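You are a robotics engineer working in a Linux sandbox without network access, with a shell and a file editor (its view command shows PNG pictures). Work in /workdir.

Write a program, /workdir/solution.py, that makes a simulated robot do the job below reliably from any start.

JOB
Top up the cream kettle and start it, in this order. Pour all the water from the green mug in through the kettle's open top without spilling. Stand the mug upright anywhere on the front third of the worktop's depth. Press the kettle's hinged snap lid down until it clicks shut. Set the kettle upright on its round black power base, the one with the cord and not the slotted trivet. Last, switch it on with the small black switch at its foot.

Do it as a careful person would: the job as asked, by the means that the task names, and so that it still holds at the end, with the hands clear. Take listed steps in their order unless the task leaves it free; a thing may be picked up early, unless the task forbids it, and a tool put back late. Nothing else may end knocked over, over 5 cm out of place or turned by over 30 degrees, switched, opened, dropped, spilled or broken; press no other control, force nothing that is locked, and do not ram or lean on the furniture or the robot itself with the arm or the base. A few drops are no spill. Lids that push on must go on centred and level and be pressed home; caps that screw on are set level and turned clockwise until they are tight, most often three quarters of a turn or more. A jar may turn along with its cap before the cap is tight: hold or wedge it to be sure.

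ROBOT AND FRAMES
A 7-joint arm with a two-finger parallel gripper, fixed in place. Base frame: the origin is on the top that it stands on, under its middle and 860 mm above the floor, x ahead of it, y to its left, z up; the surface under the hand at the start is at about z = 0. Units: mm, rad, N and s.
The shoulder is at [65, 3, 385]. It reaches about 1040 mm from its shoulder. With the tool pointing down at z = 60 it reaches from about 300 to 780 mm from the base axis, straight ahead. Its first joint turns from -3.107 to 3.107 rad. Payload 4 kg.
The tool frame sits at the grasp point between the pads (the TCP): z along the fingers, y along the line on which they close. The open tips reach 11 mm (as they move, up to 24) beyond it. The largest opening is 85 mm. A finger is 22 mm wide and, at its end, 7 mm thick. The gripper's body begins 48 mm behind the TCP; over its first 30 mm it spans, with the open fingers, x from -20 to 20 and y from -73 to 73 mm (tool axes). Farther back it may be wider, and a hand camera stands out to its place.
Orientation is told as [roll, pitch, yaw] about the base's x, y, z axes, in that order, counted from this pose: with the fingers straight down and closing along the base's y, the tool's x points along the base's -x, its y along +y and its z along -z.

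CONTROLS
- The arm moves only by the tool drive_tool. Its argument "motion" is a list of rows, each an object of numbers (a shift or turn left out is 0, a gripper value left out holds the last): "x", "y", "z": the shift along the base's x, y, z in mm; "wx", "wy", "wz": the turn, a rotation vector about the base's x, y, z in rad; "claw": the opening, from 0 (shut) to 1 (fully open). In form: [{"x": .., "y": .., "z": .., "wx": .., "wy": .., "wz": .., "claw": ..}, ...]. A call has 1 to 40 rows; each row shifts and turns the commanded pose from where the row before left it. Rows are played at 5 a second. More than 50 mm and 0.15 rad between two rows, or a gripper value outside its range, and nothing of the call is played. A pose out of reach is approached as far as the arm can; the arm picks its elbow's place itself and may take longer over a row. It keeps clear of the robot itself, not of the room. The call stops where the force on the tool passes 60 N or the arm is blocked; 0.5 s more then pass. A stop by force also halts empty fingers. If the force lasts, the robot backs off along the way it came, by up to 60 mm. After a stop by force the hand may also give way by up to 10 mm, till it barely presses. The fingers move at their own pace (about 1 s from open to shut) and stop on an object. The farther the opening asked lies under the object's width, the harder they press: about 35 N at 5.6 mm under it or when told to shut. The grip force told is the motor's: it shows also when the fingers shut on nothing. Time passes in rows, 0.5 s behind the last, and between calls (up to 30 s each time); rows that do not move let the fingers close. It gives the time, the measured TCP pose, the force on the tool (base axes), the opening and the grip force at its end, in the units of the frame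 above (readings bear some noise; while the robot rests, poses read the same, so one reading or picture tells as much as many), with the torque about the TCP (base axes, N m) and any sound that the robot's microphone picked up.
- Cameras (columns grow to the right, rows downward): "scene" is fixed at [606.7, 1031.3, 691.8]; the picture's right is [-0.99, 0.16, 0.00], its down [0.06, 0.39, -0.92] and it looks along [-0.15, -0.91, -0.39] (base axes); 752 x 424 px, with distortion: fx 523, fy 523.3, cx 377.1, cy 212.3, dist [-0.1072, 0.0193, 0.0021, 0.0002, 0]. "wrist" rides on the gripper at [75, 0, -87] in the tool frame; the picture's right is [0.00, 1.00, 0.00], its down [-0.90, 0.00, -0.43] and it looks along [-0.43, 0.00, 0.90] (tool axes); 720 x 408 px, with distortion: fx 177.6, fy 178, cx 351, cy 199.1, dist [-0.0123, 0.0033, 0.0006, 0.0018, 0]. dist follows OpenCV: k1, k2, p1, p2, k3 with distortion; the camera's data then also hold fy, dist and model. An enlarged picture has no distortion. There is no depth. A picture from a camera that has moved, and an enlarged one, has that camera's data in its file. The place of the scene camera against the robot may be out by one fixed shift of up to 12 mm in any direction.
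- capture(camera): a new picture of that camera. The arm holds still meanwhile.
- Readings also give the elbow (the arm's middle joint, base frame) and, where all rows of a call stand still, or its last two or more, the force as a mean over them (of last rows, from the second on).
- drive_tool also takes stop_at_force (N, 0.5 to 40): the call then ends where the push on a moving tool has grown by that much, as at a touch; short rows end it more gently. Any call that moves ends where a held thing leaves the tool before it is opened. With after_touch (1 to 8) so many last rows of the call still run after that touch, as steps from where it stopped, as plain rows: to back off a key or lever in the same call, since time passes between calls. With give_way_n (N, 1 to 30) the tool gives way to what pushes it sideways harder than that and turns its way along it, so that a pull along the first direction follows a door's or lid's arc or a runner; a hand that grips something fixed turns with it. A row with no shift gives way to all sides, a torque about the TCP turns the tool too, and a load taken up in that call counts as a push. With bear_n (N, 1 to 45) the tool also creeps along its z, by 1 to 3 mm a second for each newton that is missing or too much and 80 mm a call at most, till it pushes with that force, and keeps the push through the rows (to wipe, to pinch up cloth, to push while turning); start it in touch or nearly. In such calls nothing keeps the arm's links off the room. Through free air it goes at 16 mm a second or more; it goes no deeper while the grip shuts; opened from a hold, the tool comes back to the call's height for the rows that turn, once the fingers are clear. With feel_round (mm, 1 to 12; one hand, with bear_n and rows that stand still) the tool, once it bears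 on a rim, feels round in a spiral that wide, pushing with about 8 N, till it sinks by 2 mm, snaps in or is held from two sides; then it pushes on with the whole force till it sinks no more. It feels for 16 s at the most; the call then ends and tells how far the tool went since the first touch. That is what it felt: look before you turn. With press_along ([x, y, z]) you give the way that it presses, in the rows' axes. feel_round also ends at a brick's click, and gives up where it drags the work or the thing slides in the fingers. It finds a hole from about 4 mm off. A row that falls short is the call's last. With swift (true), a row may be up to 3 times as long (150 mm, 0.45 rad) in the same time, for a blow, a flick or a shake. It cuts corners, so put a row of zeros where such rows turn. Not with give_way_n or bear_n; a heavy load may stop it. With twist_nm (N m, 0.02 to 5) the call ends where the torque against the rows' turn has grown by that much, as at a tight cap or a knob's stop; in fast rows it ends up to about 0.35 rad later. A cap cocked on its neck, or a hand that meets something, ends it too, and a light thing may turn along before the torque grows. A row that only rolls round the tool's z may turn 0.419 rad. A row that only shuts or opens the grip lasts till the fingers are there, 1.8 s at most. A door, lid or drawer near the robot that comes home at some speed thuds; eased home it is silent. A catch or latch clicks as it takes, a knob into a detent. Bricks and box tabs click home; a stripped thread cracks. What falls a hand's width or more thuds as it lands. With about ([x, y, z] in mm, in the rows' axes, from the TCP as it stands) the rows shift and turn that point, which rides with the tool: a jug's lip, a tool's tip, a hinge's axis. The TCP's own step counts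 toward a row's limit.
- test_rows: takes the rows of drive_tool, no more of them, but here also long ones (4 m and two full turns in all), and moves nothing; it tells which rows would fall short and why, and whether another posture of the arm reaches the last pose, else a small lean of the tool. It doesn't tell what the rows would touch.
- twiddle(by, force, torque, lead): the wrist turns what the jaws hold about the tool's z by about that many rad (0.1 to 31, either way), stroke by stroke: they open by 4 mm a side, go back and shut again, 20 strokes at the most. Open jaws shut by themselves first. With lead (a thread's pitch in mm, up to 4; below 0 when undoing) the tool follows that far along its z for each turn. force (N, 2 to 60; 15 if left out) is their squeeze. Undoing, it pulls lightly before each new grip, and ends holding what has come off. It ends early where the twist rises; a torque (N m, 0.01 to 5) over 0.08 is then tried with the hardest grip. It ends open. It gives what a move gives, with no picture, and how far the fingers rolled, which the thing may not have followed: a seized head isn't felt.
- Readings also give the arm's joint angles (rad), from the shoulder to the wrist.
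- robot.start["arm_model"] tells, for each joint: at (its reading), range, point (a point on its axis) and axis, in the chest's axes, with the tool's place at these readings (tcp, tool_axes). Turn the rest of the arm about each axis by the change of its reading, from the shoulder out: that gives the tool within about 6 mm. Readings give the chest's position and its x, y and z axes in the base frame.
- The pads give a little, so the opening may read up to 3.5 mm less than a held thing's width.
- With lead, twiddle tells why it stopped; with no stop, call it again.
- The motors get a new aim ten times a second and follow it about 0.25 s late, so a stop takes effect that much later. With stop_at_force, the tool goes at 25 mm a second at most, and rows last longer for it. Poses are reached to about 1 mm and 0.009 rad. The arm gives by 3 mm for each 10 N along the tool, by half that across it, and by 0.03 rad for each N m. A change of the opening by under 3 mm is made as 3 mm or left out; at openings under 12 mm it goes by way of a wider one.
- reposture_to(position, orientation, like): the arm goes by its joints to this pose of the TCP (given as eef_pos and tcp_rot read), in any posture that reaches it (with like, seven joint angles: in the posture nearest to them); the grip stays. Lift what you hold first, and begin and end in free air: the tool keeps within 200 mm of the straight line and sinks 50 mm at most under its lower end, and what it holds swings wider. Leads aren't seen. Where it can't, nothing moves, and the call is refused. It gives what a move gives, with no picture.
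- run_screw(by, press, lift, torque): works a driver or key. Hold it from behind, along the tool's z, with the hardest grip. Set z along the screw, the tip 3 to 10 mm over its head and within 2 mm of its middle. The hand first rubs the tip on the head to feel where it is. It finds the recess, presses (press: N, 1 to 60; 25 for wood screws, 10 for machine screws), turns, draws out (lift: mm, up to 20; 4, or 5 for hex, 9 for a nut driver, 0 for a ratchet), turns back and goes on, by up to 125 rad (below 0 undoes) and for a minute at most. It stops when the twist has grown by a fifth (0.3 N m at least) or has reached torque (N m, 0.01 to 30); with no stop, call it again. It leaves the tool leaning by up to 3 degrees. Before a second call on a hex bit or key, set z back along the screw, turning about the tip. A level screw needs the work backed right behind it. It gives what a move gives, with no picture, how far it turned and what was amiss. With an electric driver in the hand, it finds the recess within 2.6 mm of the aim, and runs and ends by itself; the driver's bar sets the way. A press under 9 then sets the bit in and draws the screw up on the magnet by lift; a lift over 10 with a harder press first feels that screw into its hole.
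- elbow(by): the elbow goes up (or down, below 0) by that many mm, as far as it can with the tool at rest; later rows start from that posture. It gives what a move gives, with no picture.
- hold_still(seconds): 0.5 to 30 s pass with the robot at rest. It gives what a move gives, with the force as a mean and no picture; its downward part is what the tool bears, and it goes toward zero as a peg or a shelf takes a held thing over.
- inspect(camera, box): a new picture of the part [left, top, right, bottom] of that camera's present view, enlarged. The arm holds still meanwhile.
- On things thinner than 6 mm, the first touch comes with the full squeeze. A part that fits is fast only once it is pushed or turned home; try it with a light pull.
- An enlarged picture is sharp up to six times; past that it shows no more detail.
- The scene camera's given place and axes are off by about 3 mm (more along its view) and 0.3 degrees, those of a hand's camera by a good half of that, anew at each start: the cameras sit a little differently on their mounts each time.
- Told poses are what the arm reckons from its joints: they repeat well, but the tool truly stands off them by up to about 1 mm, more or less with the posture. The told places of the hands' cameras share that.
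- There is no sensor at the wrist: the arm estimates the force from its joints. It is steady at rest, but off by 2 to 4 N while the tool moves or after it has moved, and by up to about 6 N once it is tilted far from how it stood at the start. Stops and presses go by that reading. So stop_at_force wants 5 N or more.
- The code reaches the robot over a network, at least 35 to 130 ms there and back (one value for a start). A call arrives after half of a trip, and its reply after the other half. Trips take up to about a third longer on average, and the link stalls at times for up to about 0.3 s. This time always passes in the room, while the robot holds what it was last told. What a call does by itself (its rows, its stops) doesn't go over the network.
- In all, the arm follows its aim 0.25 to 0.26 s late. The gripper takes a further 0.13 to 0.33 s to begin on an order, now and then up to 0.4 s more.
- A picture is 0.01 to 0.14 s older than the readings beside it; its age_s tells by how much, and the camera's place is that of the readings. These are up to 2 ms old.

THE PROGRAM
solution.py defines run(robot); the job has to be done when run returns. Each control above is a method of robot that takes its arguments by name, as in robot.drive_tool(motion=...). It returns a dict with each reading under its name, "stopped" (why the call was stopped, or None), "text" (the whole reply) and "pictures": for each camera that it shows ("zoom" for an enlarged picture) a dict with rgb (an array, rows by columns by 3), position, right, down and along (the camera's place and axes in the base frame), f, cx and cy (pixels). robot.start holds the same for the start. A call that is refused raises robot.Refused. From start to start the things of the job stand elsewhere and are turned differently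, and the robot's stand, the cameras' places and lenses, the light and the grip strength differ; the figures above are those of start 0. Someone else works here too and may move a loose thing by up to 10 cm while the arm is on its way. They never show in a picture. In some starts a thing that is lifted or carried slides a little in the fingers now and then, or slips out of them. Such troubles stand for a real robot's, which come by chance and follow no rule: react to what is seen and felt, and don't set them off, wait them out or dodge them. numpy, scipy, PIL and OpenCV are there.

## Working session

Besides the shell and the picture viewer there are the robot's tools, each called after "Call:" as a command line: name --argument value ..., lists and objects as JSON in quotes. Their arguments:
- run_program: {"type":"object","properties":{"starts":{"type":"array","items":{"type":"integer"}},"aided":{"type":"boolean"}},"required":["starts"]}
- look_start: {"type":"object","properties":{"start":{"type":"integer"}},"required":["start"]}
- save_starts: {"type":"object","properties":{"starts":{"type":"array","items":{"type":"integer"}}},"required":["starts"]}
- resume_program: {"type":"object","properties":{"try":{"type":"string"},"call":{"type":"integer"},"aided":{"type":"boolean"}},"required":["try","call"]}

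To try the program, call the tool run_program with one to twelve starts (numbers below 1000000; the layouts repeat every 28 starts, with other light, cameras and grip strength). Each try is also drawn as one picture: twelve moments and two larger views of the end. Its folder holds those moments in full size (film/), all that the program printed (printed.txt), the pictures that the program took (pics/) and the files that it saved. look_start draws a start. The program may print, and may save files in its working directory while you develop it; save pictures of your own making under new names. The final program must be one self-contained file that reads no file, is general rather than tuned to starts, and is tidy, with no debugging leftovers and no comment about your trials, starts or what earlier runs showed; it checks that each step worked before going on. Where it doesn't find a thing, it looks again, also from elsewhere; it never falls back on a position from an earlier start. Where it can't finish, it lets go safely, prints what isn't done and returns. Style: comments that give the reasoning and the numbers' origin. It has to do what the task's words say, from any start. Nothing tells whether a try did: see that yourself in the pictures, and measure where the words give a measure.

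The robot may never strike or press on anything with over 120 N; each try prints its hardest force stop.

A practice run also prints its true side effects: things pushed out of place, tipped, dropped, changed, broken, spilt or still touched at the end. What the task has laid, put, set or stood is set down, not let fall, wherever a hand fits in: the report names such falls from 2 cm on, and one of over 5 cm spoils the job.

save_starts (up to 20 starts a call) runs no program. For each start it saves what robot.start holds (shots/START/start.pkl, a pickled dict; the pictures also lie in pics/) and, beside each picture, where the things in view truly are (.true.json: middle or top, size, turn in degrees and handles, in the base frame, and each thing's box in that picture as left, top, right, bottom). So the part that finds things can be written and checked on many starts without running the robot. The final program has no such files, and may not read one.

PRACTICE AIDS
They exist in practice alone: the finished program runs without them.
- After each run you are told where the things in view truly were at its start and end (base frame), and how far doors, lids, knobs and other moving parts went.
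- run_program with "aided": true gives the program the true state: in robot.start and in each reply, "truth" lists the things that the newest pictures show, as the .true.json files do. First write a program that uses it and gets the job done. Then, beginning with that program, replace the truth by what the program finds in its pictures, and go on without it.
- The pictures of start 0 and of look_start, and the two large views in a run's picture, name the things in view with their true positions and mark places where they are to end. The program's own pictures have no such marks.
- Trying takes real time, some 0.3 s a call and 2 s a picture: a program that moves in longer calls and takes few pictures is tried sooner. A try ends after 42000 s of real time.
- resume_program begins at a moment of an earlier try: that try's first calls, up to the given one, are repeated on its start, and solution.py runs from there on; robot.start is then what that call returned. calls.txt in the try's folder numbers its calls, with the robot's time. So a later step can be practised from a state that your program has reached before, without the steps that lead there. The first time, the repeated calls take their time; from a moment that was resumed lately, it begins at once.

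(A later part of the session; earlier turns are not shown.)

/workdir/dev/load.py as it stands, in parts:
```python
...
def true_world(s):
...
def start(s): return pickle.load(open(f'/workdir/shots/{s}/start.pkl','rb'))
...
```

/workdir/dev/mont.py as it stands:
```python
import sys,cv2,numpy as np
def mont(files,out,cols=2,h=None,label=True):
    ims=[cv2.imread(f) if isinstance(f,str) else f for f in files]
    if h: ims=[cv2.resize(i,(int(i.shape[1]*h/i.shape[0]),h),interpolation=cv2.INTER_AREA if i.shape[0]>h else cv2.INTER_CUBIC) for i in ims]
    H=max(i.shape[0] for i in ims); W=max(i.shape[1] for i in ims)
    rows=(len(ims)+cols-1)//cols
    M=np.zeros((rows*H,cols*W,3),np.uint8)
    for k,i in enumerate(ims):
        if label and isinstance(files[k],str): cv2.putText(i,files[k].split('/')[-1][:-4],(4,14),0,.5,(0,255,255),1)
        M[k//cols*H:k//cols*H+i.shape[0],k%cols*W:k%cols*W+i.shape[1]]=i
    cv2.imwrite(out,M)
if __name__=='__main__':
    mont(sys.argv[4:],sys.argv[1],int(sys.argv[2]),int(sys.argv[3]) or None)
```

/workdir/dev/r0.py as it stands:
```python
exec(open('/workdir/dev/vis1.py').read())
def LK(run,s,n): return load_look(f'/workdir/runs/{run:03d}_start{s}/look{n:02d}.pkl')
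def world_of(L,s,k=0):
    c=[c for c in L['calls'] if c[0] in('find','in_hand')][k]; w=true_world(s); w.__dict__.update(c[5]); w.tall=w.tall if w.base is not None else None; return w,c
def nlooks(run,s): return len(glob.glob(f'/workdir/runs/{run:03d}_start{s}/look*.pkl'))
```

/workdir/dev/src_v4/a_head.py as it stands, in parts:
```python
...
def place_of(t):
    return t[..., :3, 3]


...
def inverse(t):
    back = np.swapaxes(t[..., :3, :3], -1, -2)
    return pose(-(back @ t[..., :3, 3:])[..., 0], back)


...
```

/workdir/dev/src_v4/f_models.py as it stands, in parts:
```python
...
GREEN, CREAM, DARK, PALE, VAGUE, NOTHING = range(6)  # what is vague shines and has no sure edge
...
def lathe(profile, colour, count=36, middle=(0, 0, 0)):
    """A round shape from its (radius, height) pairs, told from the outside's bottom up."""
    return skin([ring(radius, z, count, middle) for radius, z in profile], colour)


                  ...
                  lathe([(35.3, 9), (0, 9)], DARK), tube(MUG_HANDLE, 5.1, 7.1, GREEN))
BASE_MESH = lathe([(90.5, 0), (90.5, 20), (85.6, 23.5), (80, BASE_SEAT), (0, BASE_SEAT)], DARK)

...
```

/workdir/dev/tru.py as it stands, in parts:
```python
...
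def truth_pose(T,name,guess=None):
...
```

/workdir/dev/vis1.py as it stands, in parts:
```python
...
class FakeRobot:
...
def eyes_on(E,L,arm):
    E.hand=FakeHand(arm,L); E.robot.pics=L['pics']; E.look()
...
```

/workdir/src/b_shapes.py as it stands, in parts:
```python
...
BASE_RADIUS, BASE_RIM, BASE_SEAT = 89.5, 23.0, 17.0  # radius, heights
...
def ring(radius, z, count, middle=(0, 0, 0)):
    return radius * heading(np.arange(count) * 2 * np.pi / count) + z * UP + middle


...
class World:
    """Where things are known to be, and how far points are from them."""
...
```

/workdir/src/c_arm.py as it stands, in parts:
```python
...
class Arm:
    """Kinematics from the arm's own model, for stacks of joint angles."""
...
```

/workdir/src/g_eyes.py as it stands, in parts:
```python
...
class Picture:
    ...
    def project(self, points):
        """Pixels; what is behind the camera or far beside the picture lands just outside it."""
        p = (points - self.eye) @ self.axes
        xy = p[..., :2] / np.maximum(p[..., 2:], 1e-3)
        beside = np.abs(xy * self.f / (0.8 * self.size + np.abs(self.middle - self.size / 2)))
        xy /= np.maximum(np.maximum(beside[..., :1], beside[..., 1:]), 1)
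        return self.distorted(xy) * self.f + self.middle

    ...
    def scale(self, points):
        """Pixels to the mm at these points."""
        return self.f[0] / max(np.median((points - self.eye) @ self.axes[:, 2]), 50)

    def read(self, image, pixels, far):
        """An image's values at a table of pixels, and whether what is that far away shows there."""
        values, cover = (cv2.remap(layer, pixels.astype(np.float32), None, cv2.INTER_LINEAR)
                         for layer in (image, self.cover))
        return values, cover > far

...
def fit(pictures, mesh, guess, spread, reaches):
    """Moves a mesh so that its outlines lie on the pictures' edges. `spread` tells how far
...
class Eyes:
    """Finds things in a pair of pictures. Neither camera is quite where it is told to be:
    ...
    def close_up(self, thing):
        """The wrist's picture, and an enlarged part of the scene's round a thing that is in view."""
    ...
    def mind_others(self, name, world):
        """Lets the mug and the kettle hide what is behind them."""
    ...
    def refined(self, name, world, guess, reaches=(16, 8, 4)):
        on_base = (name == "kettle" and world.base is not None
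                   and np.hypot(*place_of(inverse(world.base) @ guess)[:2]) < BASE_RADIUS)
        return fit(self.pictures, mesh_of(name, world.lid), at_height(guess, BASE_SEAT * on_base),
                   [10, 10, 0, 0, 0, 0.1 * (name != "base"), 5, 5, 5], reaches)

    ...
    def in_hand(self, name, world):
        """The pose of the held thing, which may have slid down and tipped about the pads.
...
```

```bash
cd /workdir && cat > dev/v30.py <<'EOF'
exec(open('/workdir/dev/r0.py').read())
from mont import mont
ims=[]
for run,s,n in ((48,659,12),(45,650,None),(46,660,None),(47,661,None)):
    arm=Arm(start(s%28)); W=true_world(s)
    for n in range(1,nlooks(run,s)+1):
        L=LK(run,s,n); c=[c for c in L['calls'] if c[0]=='in_hand' and c[6] is not None and np.hypot(*place_of(inverse(W.base)@c[6])[:2])<30 and c[6][2,3]<100]
        if c: break
    print(run,s,n)
    E=Eyes(FakeRobot(),None); E.__dict__.update(L['state']); E.mounts=list(E.mounts); eyes_on(E,L,arm)
    Z=Picture(L['pics']['zoom'],128)
    for P in (E.pictures[0],Z):
        im=(255*(P.rgb/255.)**.6).astype(np.uint8)
        for p in P.project(ring(89.5,24,36,place_of(W.base))): cv2.circle(im,tuple(np.rint(p).astype(int)),1,(255,0,255),-1)
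        ims.append(im)
mont(ims,'view/a.png',2,720)
EOF
export OMP_NUM_THREADS=1 OPENBLAS_NUM_THREADS=1; python3 dev/v30.py
```

```text
48 659 12
45 650 10
46 660 12
47 661 10
```

View /workdir/view/a.png

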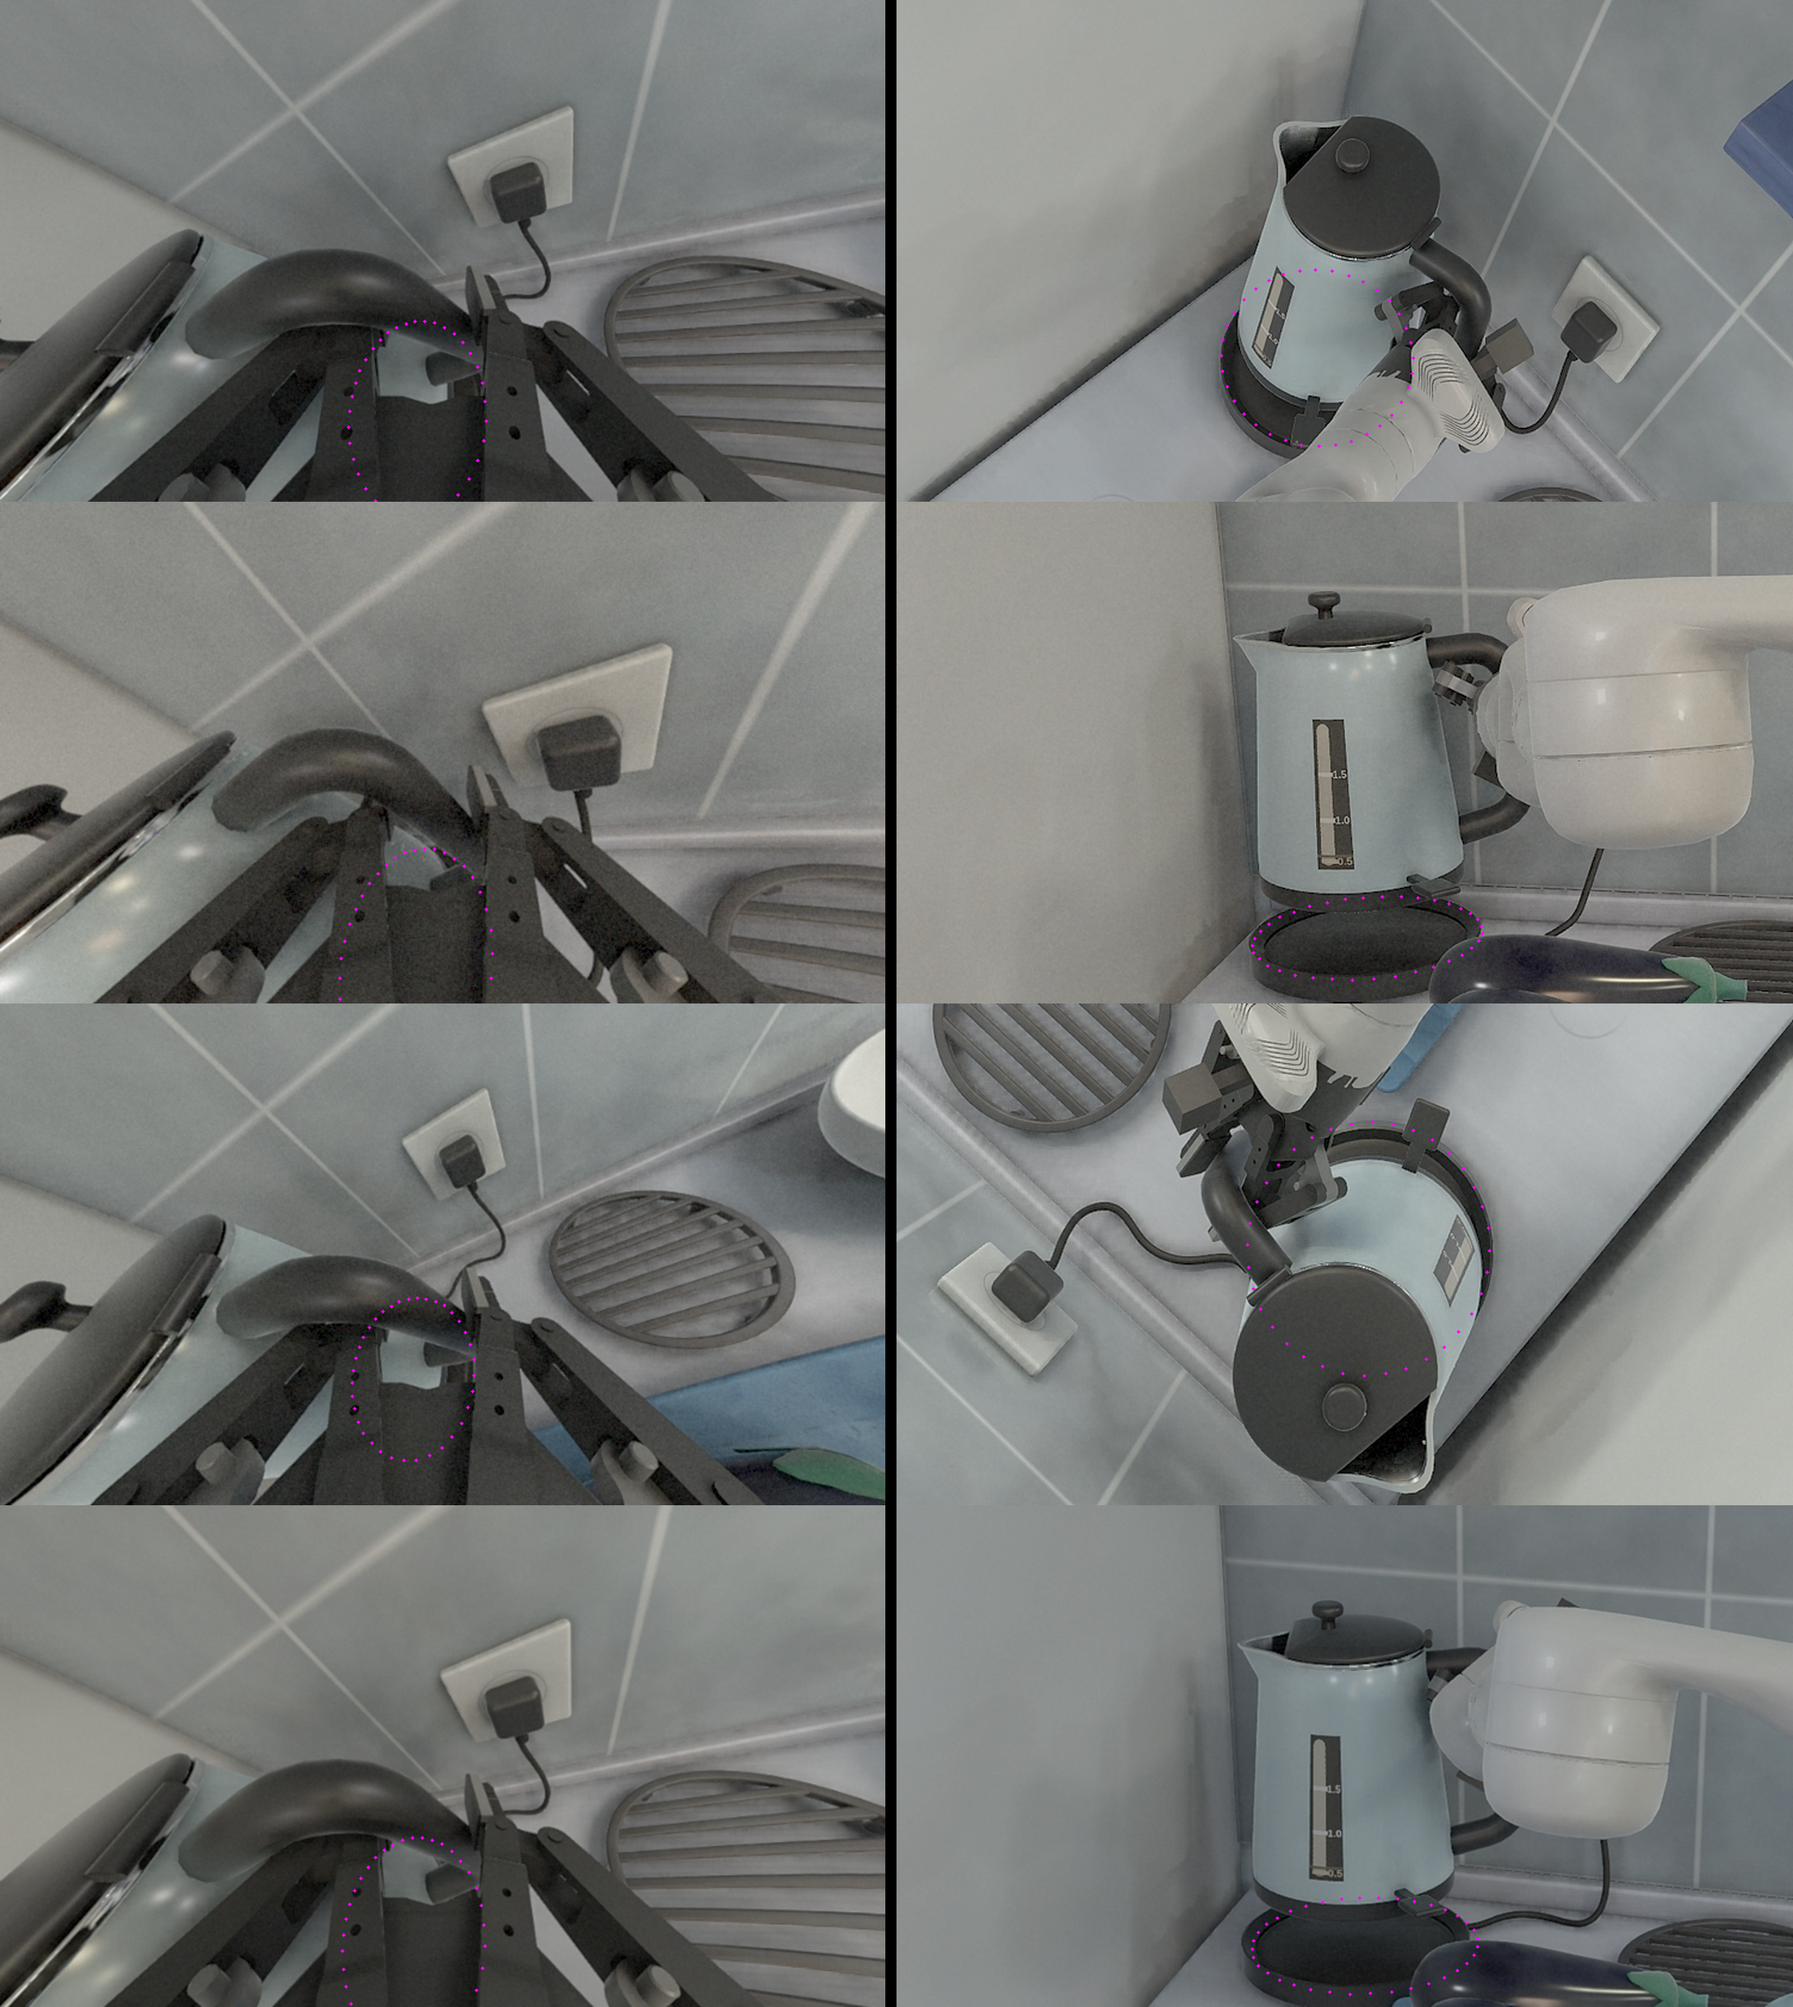

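```bash
cd /workdir && python3 - <<'EOF'
import re
p='src/f_models.py'; s=open(p).read()
s=s.replace('BASE_MESH = lathe([(90.5, 0), (90.5, 20), (85.6, 23.5), (80, BASE_SEAT), (0, BASE_SEAT)], DARK)','BASE_MESH = lathe([(89.5, 0), (89.5, 24.5), (83, 24.5), (83, BASE_SEAT), (0, BASE_SEAT)], DARK, 60)')
open(p,'w').write(s)
EOF
cat dev/vis0.py | head -20; cat dev/load.py; cat > dev/v31.py <<'EOF'
exec(open('/workdir/dev/r0.py').read())
import re
_out=Picture.outline
def outline(s,mesh,most=600):
    o=_out(s,mesh,most)
    return o._replace(length=o.length/max(s.scale(o.points),1)) if len(o.points) else o
Picture.outline=outline
for d in sorted(sum([glob.glob('/workdir/runs/%s*'%a) for a in sys.argv[1:]],[])):
    run,s=map(int,re.findall(r'(\d+)_start(\d+)',d)[0]); arm=Arm(start(s%28)); W=true_world(s)
    for n in range(1,nlooks(run,s)+1):
        L=LK(run,s,n)
        for c in L['calls']:
            if c[1]=='kettle' and c[6] is not None and np.hypot(*place_of(inverse(W.base)@c[6])[:2])<40 and c[6][2,3]<100 and s%28!=13:
                E=Eyes(FakeRobot(),None); E.__dict__.update(L['state']); E.mounts=list(E.mounts); eyes_on(E,L,arm)
                w=World(); w.__dict__.update(c[5]); B=truth_pose(L['T'],'base'); B=W.base if B is None else B
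                if 'zoom' in L['pics']: E.pictures=E.close_up(w.kettle)
                E.close_up=lambda t:None
                if c[0]=='in_hand': K=E.in_hand('kettle',w); m=E.match
                else: E.mind_others('kettle',w); m=E.refined('kettle',w,c[4],(8,4,2)); K=m.pose
                w.kettle=K; E.pictures[1].eye=E.pictures[1].told+m.shift; E.mind_others('base',w)
                ke=(place_of(K)-place_of(c[6])); be=(place_of(w.base)-place_of(B))
                o=[]
                for sp in (1,2):
                    b=fit(E.pictures,BASE_MESH,w.base,[3,3,0,0,0,0,sp,sp,sp],(8,4,2)); o+=[(place_of(b.pose)-place_of(B)-ke)[:2].round(1),'q%.2f'%b.quality]
                print(run,s,n,c[0][:4],'Z' if 'zoom' in L['pics'] else '-','true off',(place_of(c[6])-place_of(B))[:2].round(1),'ke',ke.round(1),'old rel',(be-ke)[:2].round(1),'new',*o,b.lengths.round())
                break
EOF
export OMP_NUM_THREADS=1 OPENBLAS_NUM_THREADS=1; python3 dev/v31.py 045 046 047 048 042
```

```text
exec(open('/workdir/dev/load.py').read())
exec(open('/workdir/dev/tru.py').read())
from looks import load_look
import lib0, mont
def truths(L):
    T={n:truth_pose(L['T'],n) for n in ('mug','kettle','base')}
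    for c in L['calls']:
        if c[0]=='in_hand' and c[3] is not None: T[c[1]]=c[3]
    T['lid']=L['T']['kettle lid']['now']*DEG if 'kettle lid' in L['T'] else None
    return T
def npic(p): return {k:(np.array(v,float) if isinstance(v,(list,tuple)) else v) for k,v in p.items()}
def overlay(p,meshes,box=None,k=3):
    p=npic(p); h,w=p['rgb'].shape[:2]; m=joined(*meshes); c=m.faces.mean(1)-p['position']
    ok=((m.faces-p['position'])@p['along']>.3*np.linalg.norm(m.faces-p['position'],axis=-1)).all(1)&((np.cross(m.faces[:,2]-m.faces[:,0],m.faces[:,3]-m.faces[:,1])*c).sum(1)<0)
    px=(lib0.project(p,m.faces)+.5)*k-.5; lab=np.full((h*k,w*k),9,np.uint8)
    for i in np.argsort(-np.linalg.norm(c,axis=1)):
        if ok[i]: cv2.fillConvexPoly(lab,np.round(px[i]*16).astype(np.int32),int(m.colours[i]),shift=4)
    im=cv2.resize((255*(p['rgb'][:,:,::-1]/255.)**.6).astype(np.uint8),None,fx=k,fy=k,interpolation=cv2.INTER_CUBIC)
    e=(lab!=np.roll(lab,1,0))|(lab!=np.roll(lab,1,1)); yy,xx=np.indices(e.shape); im[e&((xx//3+yy//3)%4==0)]=(255,0,255)
    ys,xs=np.nonzero(lab<9)
import sys,glob,pickle,time,json; sys.path.insert(0,'/workdir/dev')
for _f in sorted(glob.glob('/workdir/src/?_*.py')): exec(compile(open(_f).read(),_f,'exec'))
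import truth as TR
np.set_printoptions(precision=2,suppress=True,linewidth=170)
def true_pose(t,off):
    y=t['yaw']*DEG; p=np.array(t['centre'])-off*heading(y); p[2]=0; return upright(p,y)
def true_world(s):
    T=TR.things(s); c,U,V=TR.roomT(s); w=World()
    w.room=upright(c+8*U+9*V,np.arctan2(U[1],U[0])); w.mug=true_pose(T['mug'],19); w.kettle=true_pose(T['kettle'],31.33)
    b=np.array(T['kettle base']['top']); b[2]=0; w.base=upright(b,0)
    def tall(p):
        P=carried(inverse(w.room),p)*[1,1,0]
        d=np.minimum(to_line(P,np.array([[-330,-462,0],[-258,-453,0.]]))-47,to_line(P,np.array([[-330,-348,0],[-278,-358,0.]]))-47)
        d=np.minimum(d,np.minimum(to_line(P,np.array([[-410,-482,0],[-330,-462,0.]])),to_line(P,np.array([[-430,-320,0],[-330,-348,0.]])))-30)
        d=np.minimum(d,to_line(P,np.array([[-500,-450,0],[-505,-335,0.]]))-40)
        return np.minimum(d,330-np.linalg.norm((p-place_of(w.base))[...,:2],axis=-1))
    w.tall=tall
    return w
def start(s): return pickle.load(open(f'/workdir/shots/{s}/start.pkl','rb'))
def hp(t): # heading and dip of the tool
    z=t[:3,2]; return round(np.arctan2(z[1],z[0])/DEG),round(-np.arcsin(z[2])/DEG)
def why(arm,w,ways,n=600):
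    cost,f=ways; i=np.random.default_rng(0).choice(len(cost),min(n,len(cost)),replace=False); legs=f(i)
    for k,leg in enumerate(legs):
        re=arm.in_reach(leg.path)
        h=least_gap(lambda p:w.distance(p,leg.touch),leg.path,hand_balls(leg.opening))>leg.margin
        print(' leg',k,'reach',re.mean(0),'\n    hand',h.mean(0))
        if leg.load:
            parts,held,touch=leg.load
            print('    load',(least_gap(lambda p:w.distance(p,touch),leg.path@np.broadcast_to(held,(len(i),4,4))[:,None],parts)>leg.margin).mean(0))
    print(' all',(spare_room(arm,w,legs)>0).mean())Traceback (most recent call last):
  File "/workdir/dev/v31.py", line 13, in <module>
    if c[1]=='kettle' and c[6] is not None and np.hypot(*place_of(inverse(W.base)@c[6])[:2])<40 and c[6][2,3]<100 and s%28!=13:
       ^^^^^^^^^^^^^^
ValueError: The truth value of an array with more than one element is ambiguous. Use a.any() or a.all()
```

```bash
cd /workdir && sed -i "s/if c\[1\]=='kettle' and/if c[0]!='room' and c[1]=='kettle' and c[5]['base'] is not None and/" dev/v31.py; export OMP_NUM_THREADS=1 OPENBLAS_NUM_THREADS=1; python3 dev/v31.py 045 046 047 048 042
```

```text
45 650 10 in_h Z true off [-1.3 -1.3] ke [ 0.1 -3.6  0. ] old rel [ 2.9 -2.5] new [0.3 3.9] q0.10 [ 1.6 -0.4] q0.17 [  2. 393.]
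45 650 11 find Z true off [ 4.2 -2.7] ke [-0.7  1.2  0.9] old rel [ 3.7 -7.2] new [ 1.5 -2.3] q0.16 [ 1.8 -2.4] q0.17 [111. 295.]
45 650 12 find - true off [ 4.2 -2.7] ke [-0.6 -0.9  0.9] old rel [ 3.6 -5.2] new [ 0.8 -2.3] q0.33 [ 0.8 -2.2] q0.33 [193. 116.]
46 660 12 in_h Z true off [2.9 2.6] ke [-1.5  3.   0.3] old rel [ 4.8 -3.3] new [ 2.  -4.9] q0.31 [ 2.8 -4.5] q0.30 [  0. 251.]
46 660 13 find Z true off [5.1 0.1] ke [-0.6  0.2  1. ] old rel [ 3.9 -0.5] new [ 1.3 -1.8] q0.28 [ 1.4 -1.3] q0.27 [124. 306.]
46 660 14 find - true off [5.1 0.1] ke [-0.2  1.4  1. ] old rel [ 3.5 -1.8] new [ 2.4 -0.7] q0.51 [ 2.4 -0.9] q0.51 [211.  81.]
47 661 10 in_h Z true off [-0.2 -1.2] ke [ 2.6 -4.9  1.7] old rel [ 0.3 -0. ] new [-0.8  1.8] q0.16 [-0.6  0.8] q0.17 [  8. 285.]
47 661 11 find Z true off [ 2.8 -4.5] ke [ 0.8 -0.4  1.2] old rel [ 2.1 -4.5] new [ 0.6 -1.8] q0.17 [ 0.3 -1.8] q0.17 [145. 351.]
47 661 12 find - true off [ 2.8 -4.5] ke [ 0.9 -1.4  1.2] old rel [ 2.  -3.6] new [ 0.8 -2.2] q0.42 [ 0.5 -2.4] q0.42 [219. 100.]
48 659 12 in_h Z true off [ 2.4 -3.4] ke [ 2.  -0.9  0.1] old rel [ 2.9 -3.1] new [-1.3 -0.3] q0.32 [-0.2 -1.1] q0.33 [  0. 183.]
48 659 13 find Z true off [ 2.7 -5.4] ke [-0.5  0.   0.8] old rel [ 5.4 -4.1] new [ 1.2 -1.3] q0.27 [ 1.4 -1.8] q0.27 [136. 227.]
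48 659 14 find - true off [ 2.7 -5.4] ke [-1.6  0.8  0.8] old rel [ 6.5 -4.9] new [-0.1 -1.7] q0.44 [-0.2 -1.8] q0.44 [204.  56.]
```

```bash
cd /workdir && grep -n "clear_base\|clear_bas" runs/042_start657/spy.txt | head -3; awk 'NR>=140' runs/042_start657/spy.txt | cut -c1-200 | sed -n '1,75p'; ls runs/*start601 runs/*start629 -d; grep -h "heard\|click" runs/04[2-8]*/spy.txt | grep -o "^ *[0-9]* [a-z_]* \|click.*" | paste - - | cut -c1-90 | sort | awk '{$1="";print}' | cut -c1-40 | sort | uniq -c | sort -rn | head -20
```

```text
144:    LOOK 34 call 154 clear_base>find_base>look
147:    LOOK 35 call 160 clear_base>find_base>look
149:    plan plan clear_base 1.12 0.3s
  148 press drive 288.1 [776  19 280] F [ 0 -1 -1] w 0.0 32   
  149 retreat drive 290.1 [750  27 365] F [ 1 -1  0] w 0.0 33   
    plan plan view 0.98 0.0s
  152 view drive 296.7 [ 435 -182  397] F [ 1 -2  0] w 85.2 0   
    LOOK 34 call 154 clear_base>find_base>look
    find base at [ 703 -542    0] chg - ERR - q 0.23 [245 186] 2.0s lid 0
    plan plan view 1.44 0.0s
    LOOK 35 call 160 clear_base>find_base>look
    find base at [ 702 -542    0] chg [-1  0  0] [0 0 0] ERR - q 0.22 [280 186] 2.1s lid 0
    plan plan clear_base 1.12 0.3s
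  166 clear_bas drive 324.7 [ 664 -482  126] F [ 1 -1 -2] w 25.6 0   
  167 clear_bas drive 329.5 [ 721 -503   59] F [ 1  0 -1] w 25.6 0   
  168 seat_kett drive 331.1 [ 721 -503   59] F [ 0  0 -1] w 4.4 42   
  169 seat_kett drive 338.6 [ 710 -613   52] F [ 3 -2 -2] w 4.4 43   
  170 seat_kett drive 339.8 [ 710 -614   52] F [ 1 -1 -1] w 18.4 0   
  171 clear_bas drive 342.4 [ 680 -561  118] F [ 0 -2 -1] w 18.4 0   
    plan plan view 1.00 0.1s
  176 view drive 351.1 [ 320 -346  397] F [ 1 -2 -1] w 85.2 0   
    LOOK 36 call 178 clear_base>find_base>look
    find base at [ 762 -513    0] chg [61 29  0] [0 0 0] ERR - q 0.32 [242 184] 0.7s lid 0
    plan plan view 1.68 0.0s
    LOOK 37 call 184 clear_base>find_base>look
    find base at [ 760 -514    0] chg [-2  0  0] [0 0 0] ERR - q 0.26 [336 184] 0.1s lid 0
    plan make_ready seat_kettle None 0.2s
    plan make_ready seat_kettle 0.22 0.1s
    plan make_ready seat_kettle 1.59 0.2s
    plan make_ready seat_kettle None 0.0s
    plan make_ready seat_kettle None 0.0s
    plan make_ready seat_kettle None 0.0s
    plan make_ready seat_kettle None 0.0s
    plan make_ready seat_kettle 0.22 0.1s
    plan make_ready seat_kettle 2.19 0.2s
    plan make_ready seat_kettle None 0.0s
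  187 come_to drive 368.2 [832 -23 266] F [ 0 -2  1] w 46.4 0   
    LOOK 38 call 189 shift>come_to>look
    find kettle at [783  12   0] chg [-1  0  0] [0 0 0] ERR - q 0.50 [436 818] 0.1s lid 0
  190 grasp drive 369.9 [831 -23 266] F [ 0 -1  0] w 46.4 0   
  191 grasp drive 374.2 [863 -46 184] F [ 1 -1 -1] w 46.4 0   
  192 shift drive 375.6 [862 -46 184] F [ 4 -1  0] w 24.0 43   
  193 shift drive 379.2 [743 -75 190] F [ 3 -1 -9] w 24.0 43   
  194 shift drive 380.9 [743 -74 184] F [ 1 -2 -6] w 24.0 43   
  195 shift drive 382.3 [744 -75 184] F [ 0 -2 -1] w 46.4 0   
  196 let_go drive 386.5 [725 -42 265] F [ 1 -2 -2] w 46.4 0   
    LOOK 39 call 198 make_ready>shift>look
    find kettle at [694  10   0] chg [-1 -1  0] [0 0 0] ERR - q 0.47 [422 885] 0.1s lid 0
    plan make_ready seat_kettle 1.97 0.2s
    plan make_ready seat_kettle None 0.0s
    plan make_ready seat_kettle None 0.0s
    plan make_ready seat_kettle 0.05 0.1s
    plan make_ready seat_kettle 1.90 0.2s
    LOOK 40 call 205 seat_kettle>come_to>look
    find kettle at [695  11   0] chg [0 2 0] [0 0 0] ERR - q 0.35 [2175  875] 0.1s lid 0
  206 grasp drive 400.9 [ 694 -134  166] F [2 0 0] w 46.4 0   
  207 grasp drive 405.1 [761 -95 121] F [3 0 0] w 46.4 0   
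  208 seat_kett drive 406.5 [761 -94 122] F [2 2 0] w 24.0 42   
  209 seat_kett drive 409.1 [761 -96 139] F [  4  -1 -12] w 29.6 39   
    LOOK 41 call 211 seat_kettle>check_hold>look
    in_hand kettle at [694   3  10] chg [-27 -10   1] [ 0  4 10] ERR - q 0.21 [2706  878] 2.6s tilt 9
    watch base at [ 760 -514    0] chg [0 0 0] [0 0 0] ERR - q 0.00 [  0 120] 0.4s
  212 seat_kett drive 416.1 [762 -95 272] F [  2  -1 -16] w 31.6 37   
    LOOK 42 call 214 seat_kettle>check_hold>look
    in_hand kettle at [701   4 138] chg [ 3  2 -2] [ 2 -5  3] ERR - q 0.23 [2891  904] 2.5s tilt 14
    plan plan seat_kettle 3.31 0.0s
  215 seat_kett drive 427.5 [ 629 -549  270] F [  1  -2 -17] w 31.2 36   
    TROUBLE a move fell short
    LOOK 43 call 217 run>free_hand>look
    in_hand kettle at [ 749 -500  147] chg [-3  0 -4] [ 3  2 -3] ERR - q 0.16 [2919  510] 2.9s tilt 6
    plan plan put_down None 1.9s
    TROUBLE there is no clear way to put the kettle down
    LOOK 44 call 219 run>free_hand>look
    in_hand kettle at [ 751 -500  148] chg [1 0 0] [0 0 0] ERR - q 0.20 [2898  514] 3.1s tilt 7
    plan plan put_down None 1.9s
    TROUBLE there is no clear way to put the kettle down
    LOOK 45 call 221 run>free_hand>look
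    in_hand kettle at [ 750 -500  148] chg [-1  0  0] [0 0 0] ERR - q 0.17 [2928  510] 2.7s tilt 6
runs/039_start601
runs/039_start629
runs/040_start601
runs/041_start601
     12  shut_lid click
     10  switch_on click
      4  switch_on click [(switch, 14)]
      1  switch_on click, click, click
      1  switch_on click [(kettle, [[691, -492, 
```

```bash
cd /workdir && for d in 039_start601 039_start629 040_start601 041_start601; do echo == $d; grep -n -A7 "plan plan clear_base" runs/$d/spy.txt | cut -c1-190; grep "find base" runs/$d/spy.txt | cut -c1-100; done; cat dev/lk.py; python3 dev/lk.py view/a.png runs/042_start657:35 runs/042_start657:37
```

```text
== 039_start601
89:    plan plan clear_base 1.11 0.2s
90-  109 clear_bas drive 207.6 [ 665 -481  126] F [ 0  2 -1] w 26.4 0   
91-  110 clear_bas drive 212.3 [ 722 -503   60] F [-1  1 -2] w 26.4 0   
92-  111 seat_kett drive 213.9 [ 722 -503   60] F [-1  1 -2] w 4.8 34   
93-  112 seat_kett drive 216.5 [ 746 -522   58] F [-2 -2 -1] w 4.8 35 stopped in row 10: the force on the tool changed by as much   
94-  113 seat_kett drive 217.9 [ 747 -521   58] F [ 0  0 -2] w 17.5 0   
95-  114 clear_bas drive 220.5 [ 695 -490  125] F [ 2  0 -4] w 17.5 0   
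96-    plan plan view 1.01 0.0s
--
181:    plan plan clear_base 0.93 0.7s
182-  211 clear_bas drive 415.9 [ 699 -519  132] F [ 0 -1 -1] w 26.4 0   
183-  212 clear_bas drive 420.7 [ 730 -571   66] F [0 1 1] w 26.4 0   
184-  213 seat_kett drive 422.1 [ 730 -571   66] F [ 0  1 -1] w 0.0 28   
185-  214 seat_kett drive 423.6 [ 730 -571   66] F [ 0  1 -1] w 18.0 0   
186-  215 clear_bas drive 426.2 [ 700 -519  133] F [ 1 -2 -2] w 18.0 0   
187-    plan plan view 1.08 0.1s
188-  219 view drive 434.1 [ 382 -265  477] F [ 0  0 -1] w 85.2 0   
--
206:    plan plan clear_base 0.94 0.2s
207-  245 clear_bas drive 473.8 [ 694 -466  128] F [-3  0  0] w 26.4 0   
208-  246 clear_bas drive 478.6 [ 724 -518   61] F [-1  1 -1] w 26.4 0   
209-  247 seat_kett drive 480.2 [ 724 -518   61] F [-1  1 -1] w 4.8 35   
210-  248 seat_kett drive 486.0 [ 711 -608   50] F [ 3  3 -2] w 4.8 34   
211-  249 seat_kett drive 487.1 [ 709 -609   51] F [-1  0 -3] w 18.0 0   
212-  250 clear_bas drive 489.7 [ 679 -557  118] F [ 0  1 -2] w 18.0 0   
213-    plan plan view 1.17 0.1s
--
232:    plan plan clear_base 0.94 0.5s
233-  283 clear_bas drive 540.7 [ 697 -523  131] F [-2  2 -2] w 25.7 0   
234-  284 clear_bas drive 545.5 [ 736 -568   64] F [0 1 0] w 25.7 0   
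235-  285 seat_kett drive 546.9 [ 736 -568   64] F [0 1 0] w 0.0 28   
236-  286 seat_kett drive 548.0 [ 736 -568   64] F [0 1 0] w 18.0 0   
237-  287 clear_bas drive 550.6 [ 698 -522  130] F [ 1 -1 -2] w 18.0 0   
238-    plan plan view 1.07 0.0s
239-  292 view drive 560.9 [ 381 -264  477] F [-1  2 -1] w 85.2 0   
--
257:    plan plan clear_base 0.92 0.5s
258-  323 clear_bas drive 608.5 [ 688 -531  131] F [ 0 -1  0] w 26.4 0   
259-  324 clear_bas drive 613.3 [ 734 -569   64] F [-1  1  0] w 26.4 0   
260-  325 seat_kett drive 614.6 [ 734 -569   64] F [-1  1  0] w 0.0 28   
261-  326 seat_kett drive 616.0 [ 734 -569   64] F [-1  1  1] w 18.0 0   
262-  327 clear_bas drive 618.6 [ 688 -531  131] F [-1 -1 -1] w 18.0 0   
263-    plan plan view 1.13 0.0s
264-  332 view drive 627.6 [ 324 -346  397] F [ 0 -1  0] w 84.7 0   
--
282:    plan plan clear_base 0.94 0.6s
283-  361 clear_bas drive 671.3 [ 688 -530  131] F [0 1 0] w 25.9 0   
284-  362 clear_bas drive 676.0 [ 734 -568   64] F [-2  0  0] w 25.9 0   
285-  363 seat_kett drive 677.4 [ 734 -568   64] F [-1  0 -1] w 0.0 27   
286-  364 seat_kett drive 678.6 [ 734 -568   64] F [-1  1 -1] w 18.0 0   
287-  365 clear_bas drive 681.3 [ 688 -529  132] F [ 0  1 -2] w 18.0 0   
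288-    plan plan view 1.06 0.0s
289-  369 view drive 689.4 [ 323 -345  397] F [-2  0 -2] w 84.7 0   
    find base at [ 703 -539    0] chg - ERR - q 0.24 [213 174] 1.5s lid 0
    find base at [ 703 -540    0] chg [ 0 -1  0] [0 0 0] ERR - q 0.22 [279 174] 1.8s lid 0
    find base at [ 713 -540    0] chg [11  1  0] [0 0 0] ERR - q 0.29 [246 171] 0.1s lid 0
    find base at [ 714 -542    0] chg [ 1 -2  0] [0 0 0] ERR - q 0.26 [280 171] 0.1s lid 0
    find base at [ 682 -540    0] chg [0 4 0] [0 0 0] ERR - q 0.25 [244 175] 0.6s lid 0
    find base at [ 684 -542    0] chg [ 1 -2  0] [0 0 0] ERR - q 0.24 [292 175] 2.0s lid 0
    find base at [ 683 -540    0] chg [-1  2  0] [0 0 0] ERR - q 0.25 [214 175] 1.9s lid 0
    find base at [ 683 -542    0] chg [ 0 -2  0] [0 0 0] ERR - q 0.22 [337 175] 2.5s lid 0
    find base at [ 683 -539    0] chg [0 3 0] [0 0 0] ERR - q 0.28 [215 175] 0.1s lid 0
    find base at [ 683 -542    0] chg [ 0 -2  0] [0 0 0] ERR - q 0.27 [337 175] 0.1s lid 0
    find base at [ 689 -541    0] chg [6 1 0] [0 0 0] ERR - q 0.27 [214 174] 0.1s lid 0
    find base at [ 691 -541    0] chg [2 0 0] [0 0 0] ERR - q 0.26 [292 174] 0.1s lid 0
    find base at [ 691 -539    0] chg [0 2 0] [0 0 0] ERR - q 0.25 [214 174] 0.1s lid 0
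    find base at [ 691 -541    0] chg [ 0 -2  0] [0 0 0] ERR - q 0.25 [248 174] 0.1s lid 0
    find base at [ 690 -538    0] chg [-1  2  0] [0 0 0] ERR - q 0.24 [213 174] 1.7s lid 0
    find base at [ 691 -541    0] chg [ 1 -2  0] [0 0 0] ERR - q 0.23 [248 174] 1.9s lid 0
    find base at [ 690 -541    0] chg [-1  0  0] [0 0 0] ERR - q 0.26 [212 174] 0.1s lid 0
    find base at [ 691 -541    0] chg [1 0 0] [0 0 0] ERR - q 0.25 [247 174] 0.1s lid 0
    find base at [ 689 -538    0] chg [-2  2  0] [0 0 0] ERR - q 0.25 [244 175] 0.1s lid 0
    find base at [ 690 -541    0] chg [ 1 -2  0] [0 0 0] ERR - q 0.25 [339 174] 1.9s lid 0
    find base at [ 690 -538    0] chg [0 3 0] [0 0 0] ERR - q 0.25 [214 175] 0.1s lid 0
    find base at [ 691 -541    0] chg [ 1 -3  0] [0 0 0] ERR - q 0.25 [249 174] 1.7s lid 0
    find base at [ 689 -539    0] chg [-3  2  0] [0 0 0] ERR - q 0.24 [244 175] 2.0s lid 0
    find base at [ 692 -541    0] chg [ 3 -2  0] [0 0 0] ERR - q 0.25 [248 174] 0.1s lid 0
== 039_start629
149:    plan plan clear_base 1.14 0.2s
150-  174 clear_bas drive 327.4 [ 664 -483  126] F [ 0  0 -1] w 26.0 0   
151-  175 clear_bas drive 332.2 [ 720 -503   60] F [0 1 0] w 26.0 0   
152-  176 seat_kett drive 333.6 [ 720 -503   59] F [0 1 0] w 4.8 27   
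153-  177 seat_kett drive 337.1 [ 760 -540   59] F [-3 -1 -1] w 4.8 27 stopped in row 14: the force on the tool changed by as much   
154-  178 seat_kett drive 338.3 [ 760 -539   58] F [ 0  1 -2] w 18.1 0   
155-  179 clear_bas drive 341.0 [ 711 -503  126] F [-1 -1 -1] w 18.1 0   
156-    plan plan view 0.99 0.0s
    find base at [ 703 -540    0] chg - ERR - q 0.31 [244 189] 0.5s lid 0
    find base at [ 702 -542    0] chg [-1 -2  0] [0 0 0] ERR - q 0.30 [279 189] 0.1s lid 0
    find base at [ 719 -542    0] chg [17  0  0] [0 0 0] ERR - q 0.34 [243 188] 0.1s lid 0
    find base at [ 719 -544    0] chg [ 0 -2  0] [0 0 0] ERR - q 0.35 [248 187] 0.1s lid 0
    find base at [ 718 -544    0] chg [-1  0  0] [0 0 0] ERR - q 0.37 [246 188] 0.1s lid 0
    find base at [ 718 -543    0] chg [0 0 0] [0 0 0] ERR - q 0.32 [338 188] 0.1s lid 0
== 040_start601
== 041_start601
import sys,pickle,cv2,numpy as np
sys.path.insert(0,'/workdir/dev'); from mont import mont
ims=[]
for a in sys.argv[2:]:
    d,n=a.split(':'); L=pickle.load(open(f'/workdir/runs/{d}/look{int(n):02d}.pkl','rb'))
    for c in ('wrist','scene'):
        im=cv2.imdecode(L['pics'][c]['rgb'],1)[...,::-1].copy(); ims.append(im)
mont(ims,sys.argv[1],2,360)Traceback (most recent call last):
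  File "/workdir/dev/lk.py", line 5, in <module>
    d,n=a.split(':'); L=pickle.load(open(f'/workdir/runs/{d}/look{int(n):02d}.pkl','rb'))
                                    ~~~~^^^^^^^^^^^^^^^^^^^^^^^^^^^^^^^^^^^^^^^^^^^^^^^^
FileNotFoundError: [Errno 2] No such file or directory: '/workdir/runs/runs/042_start657/look35.pkl'
```

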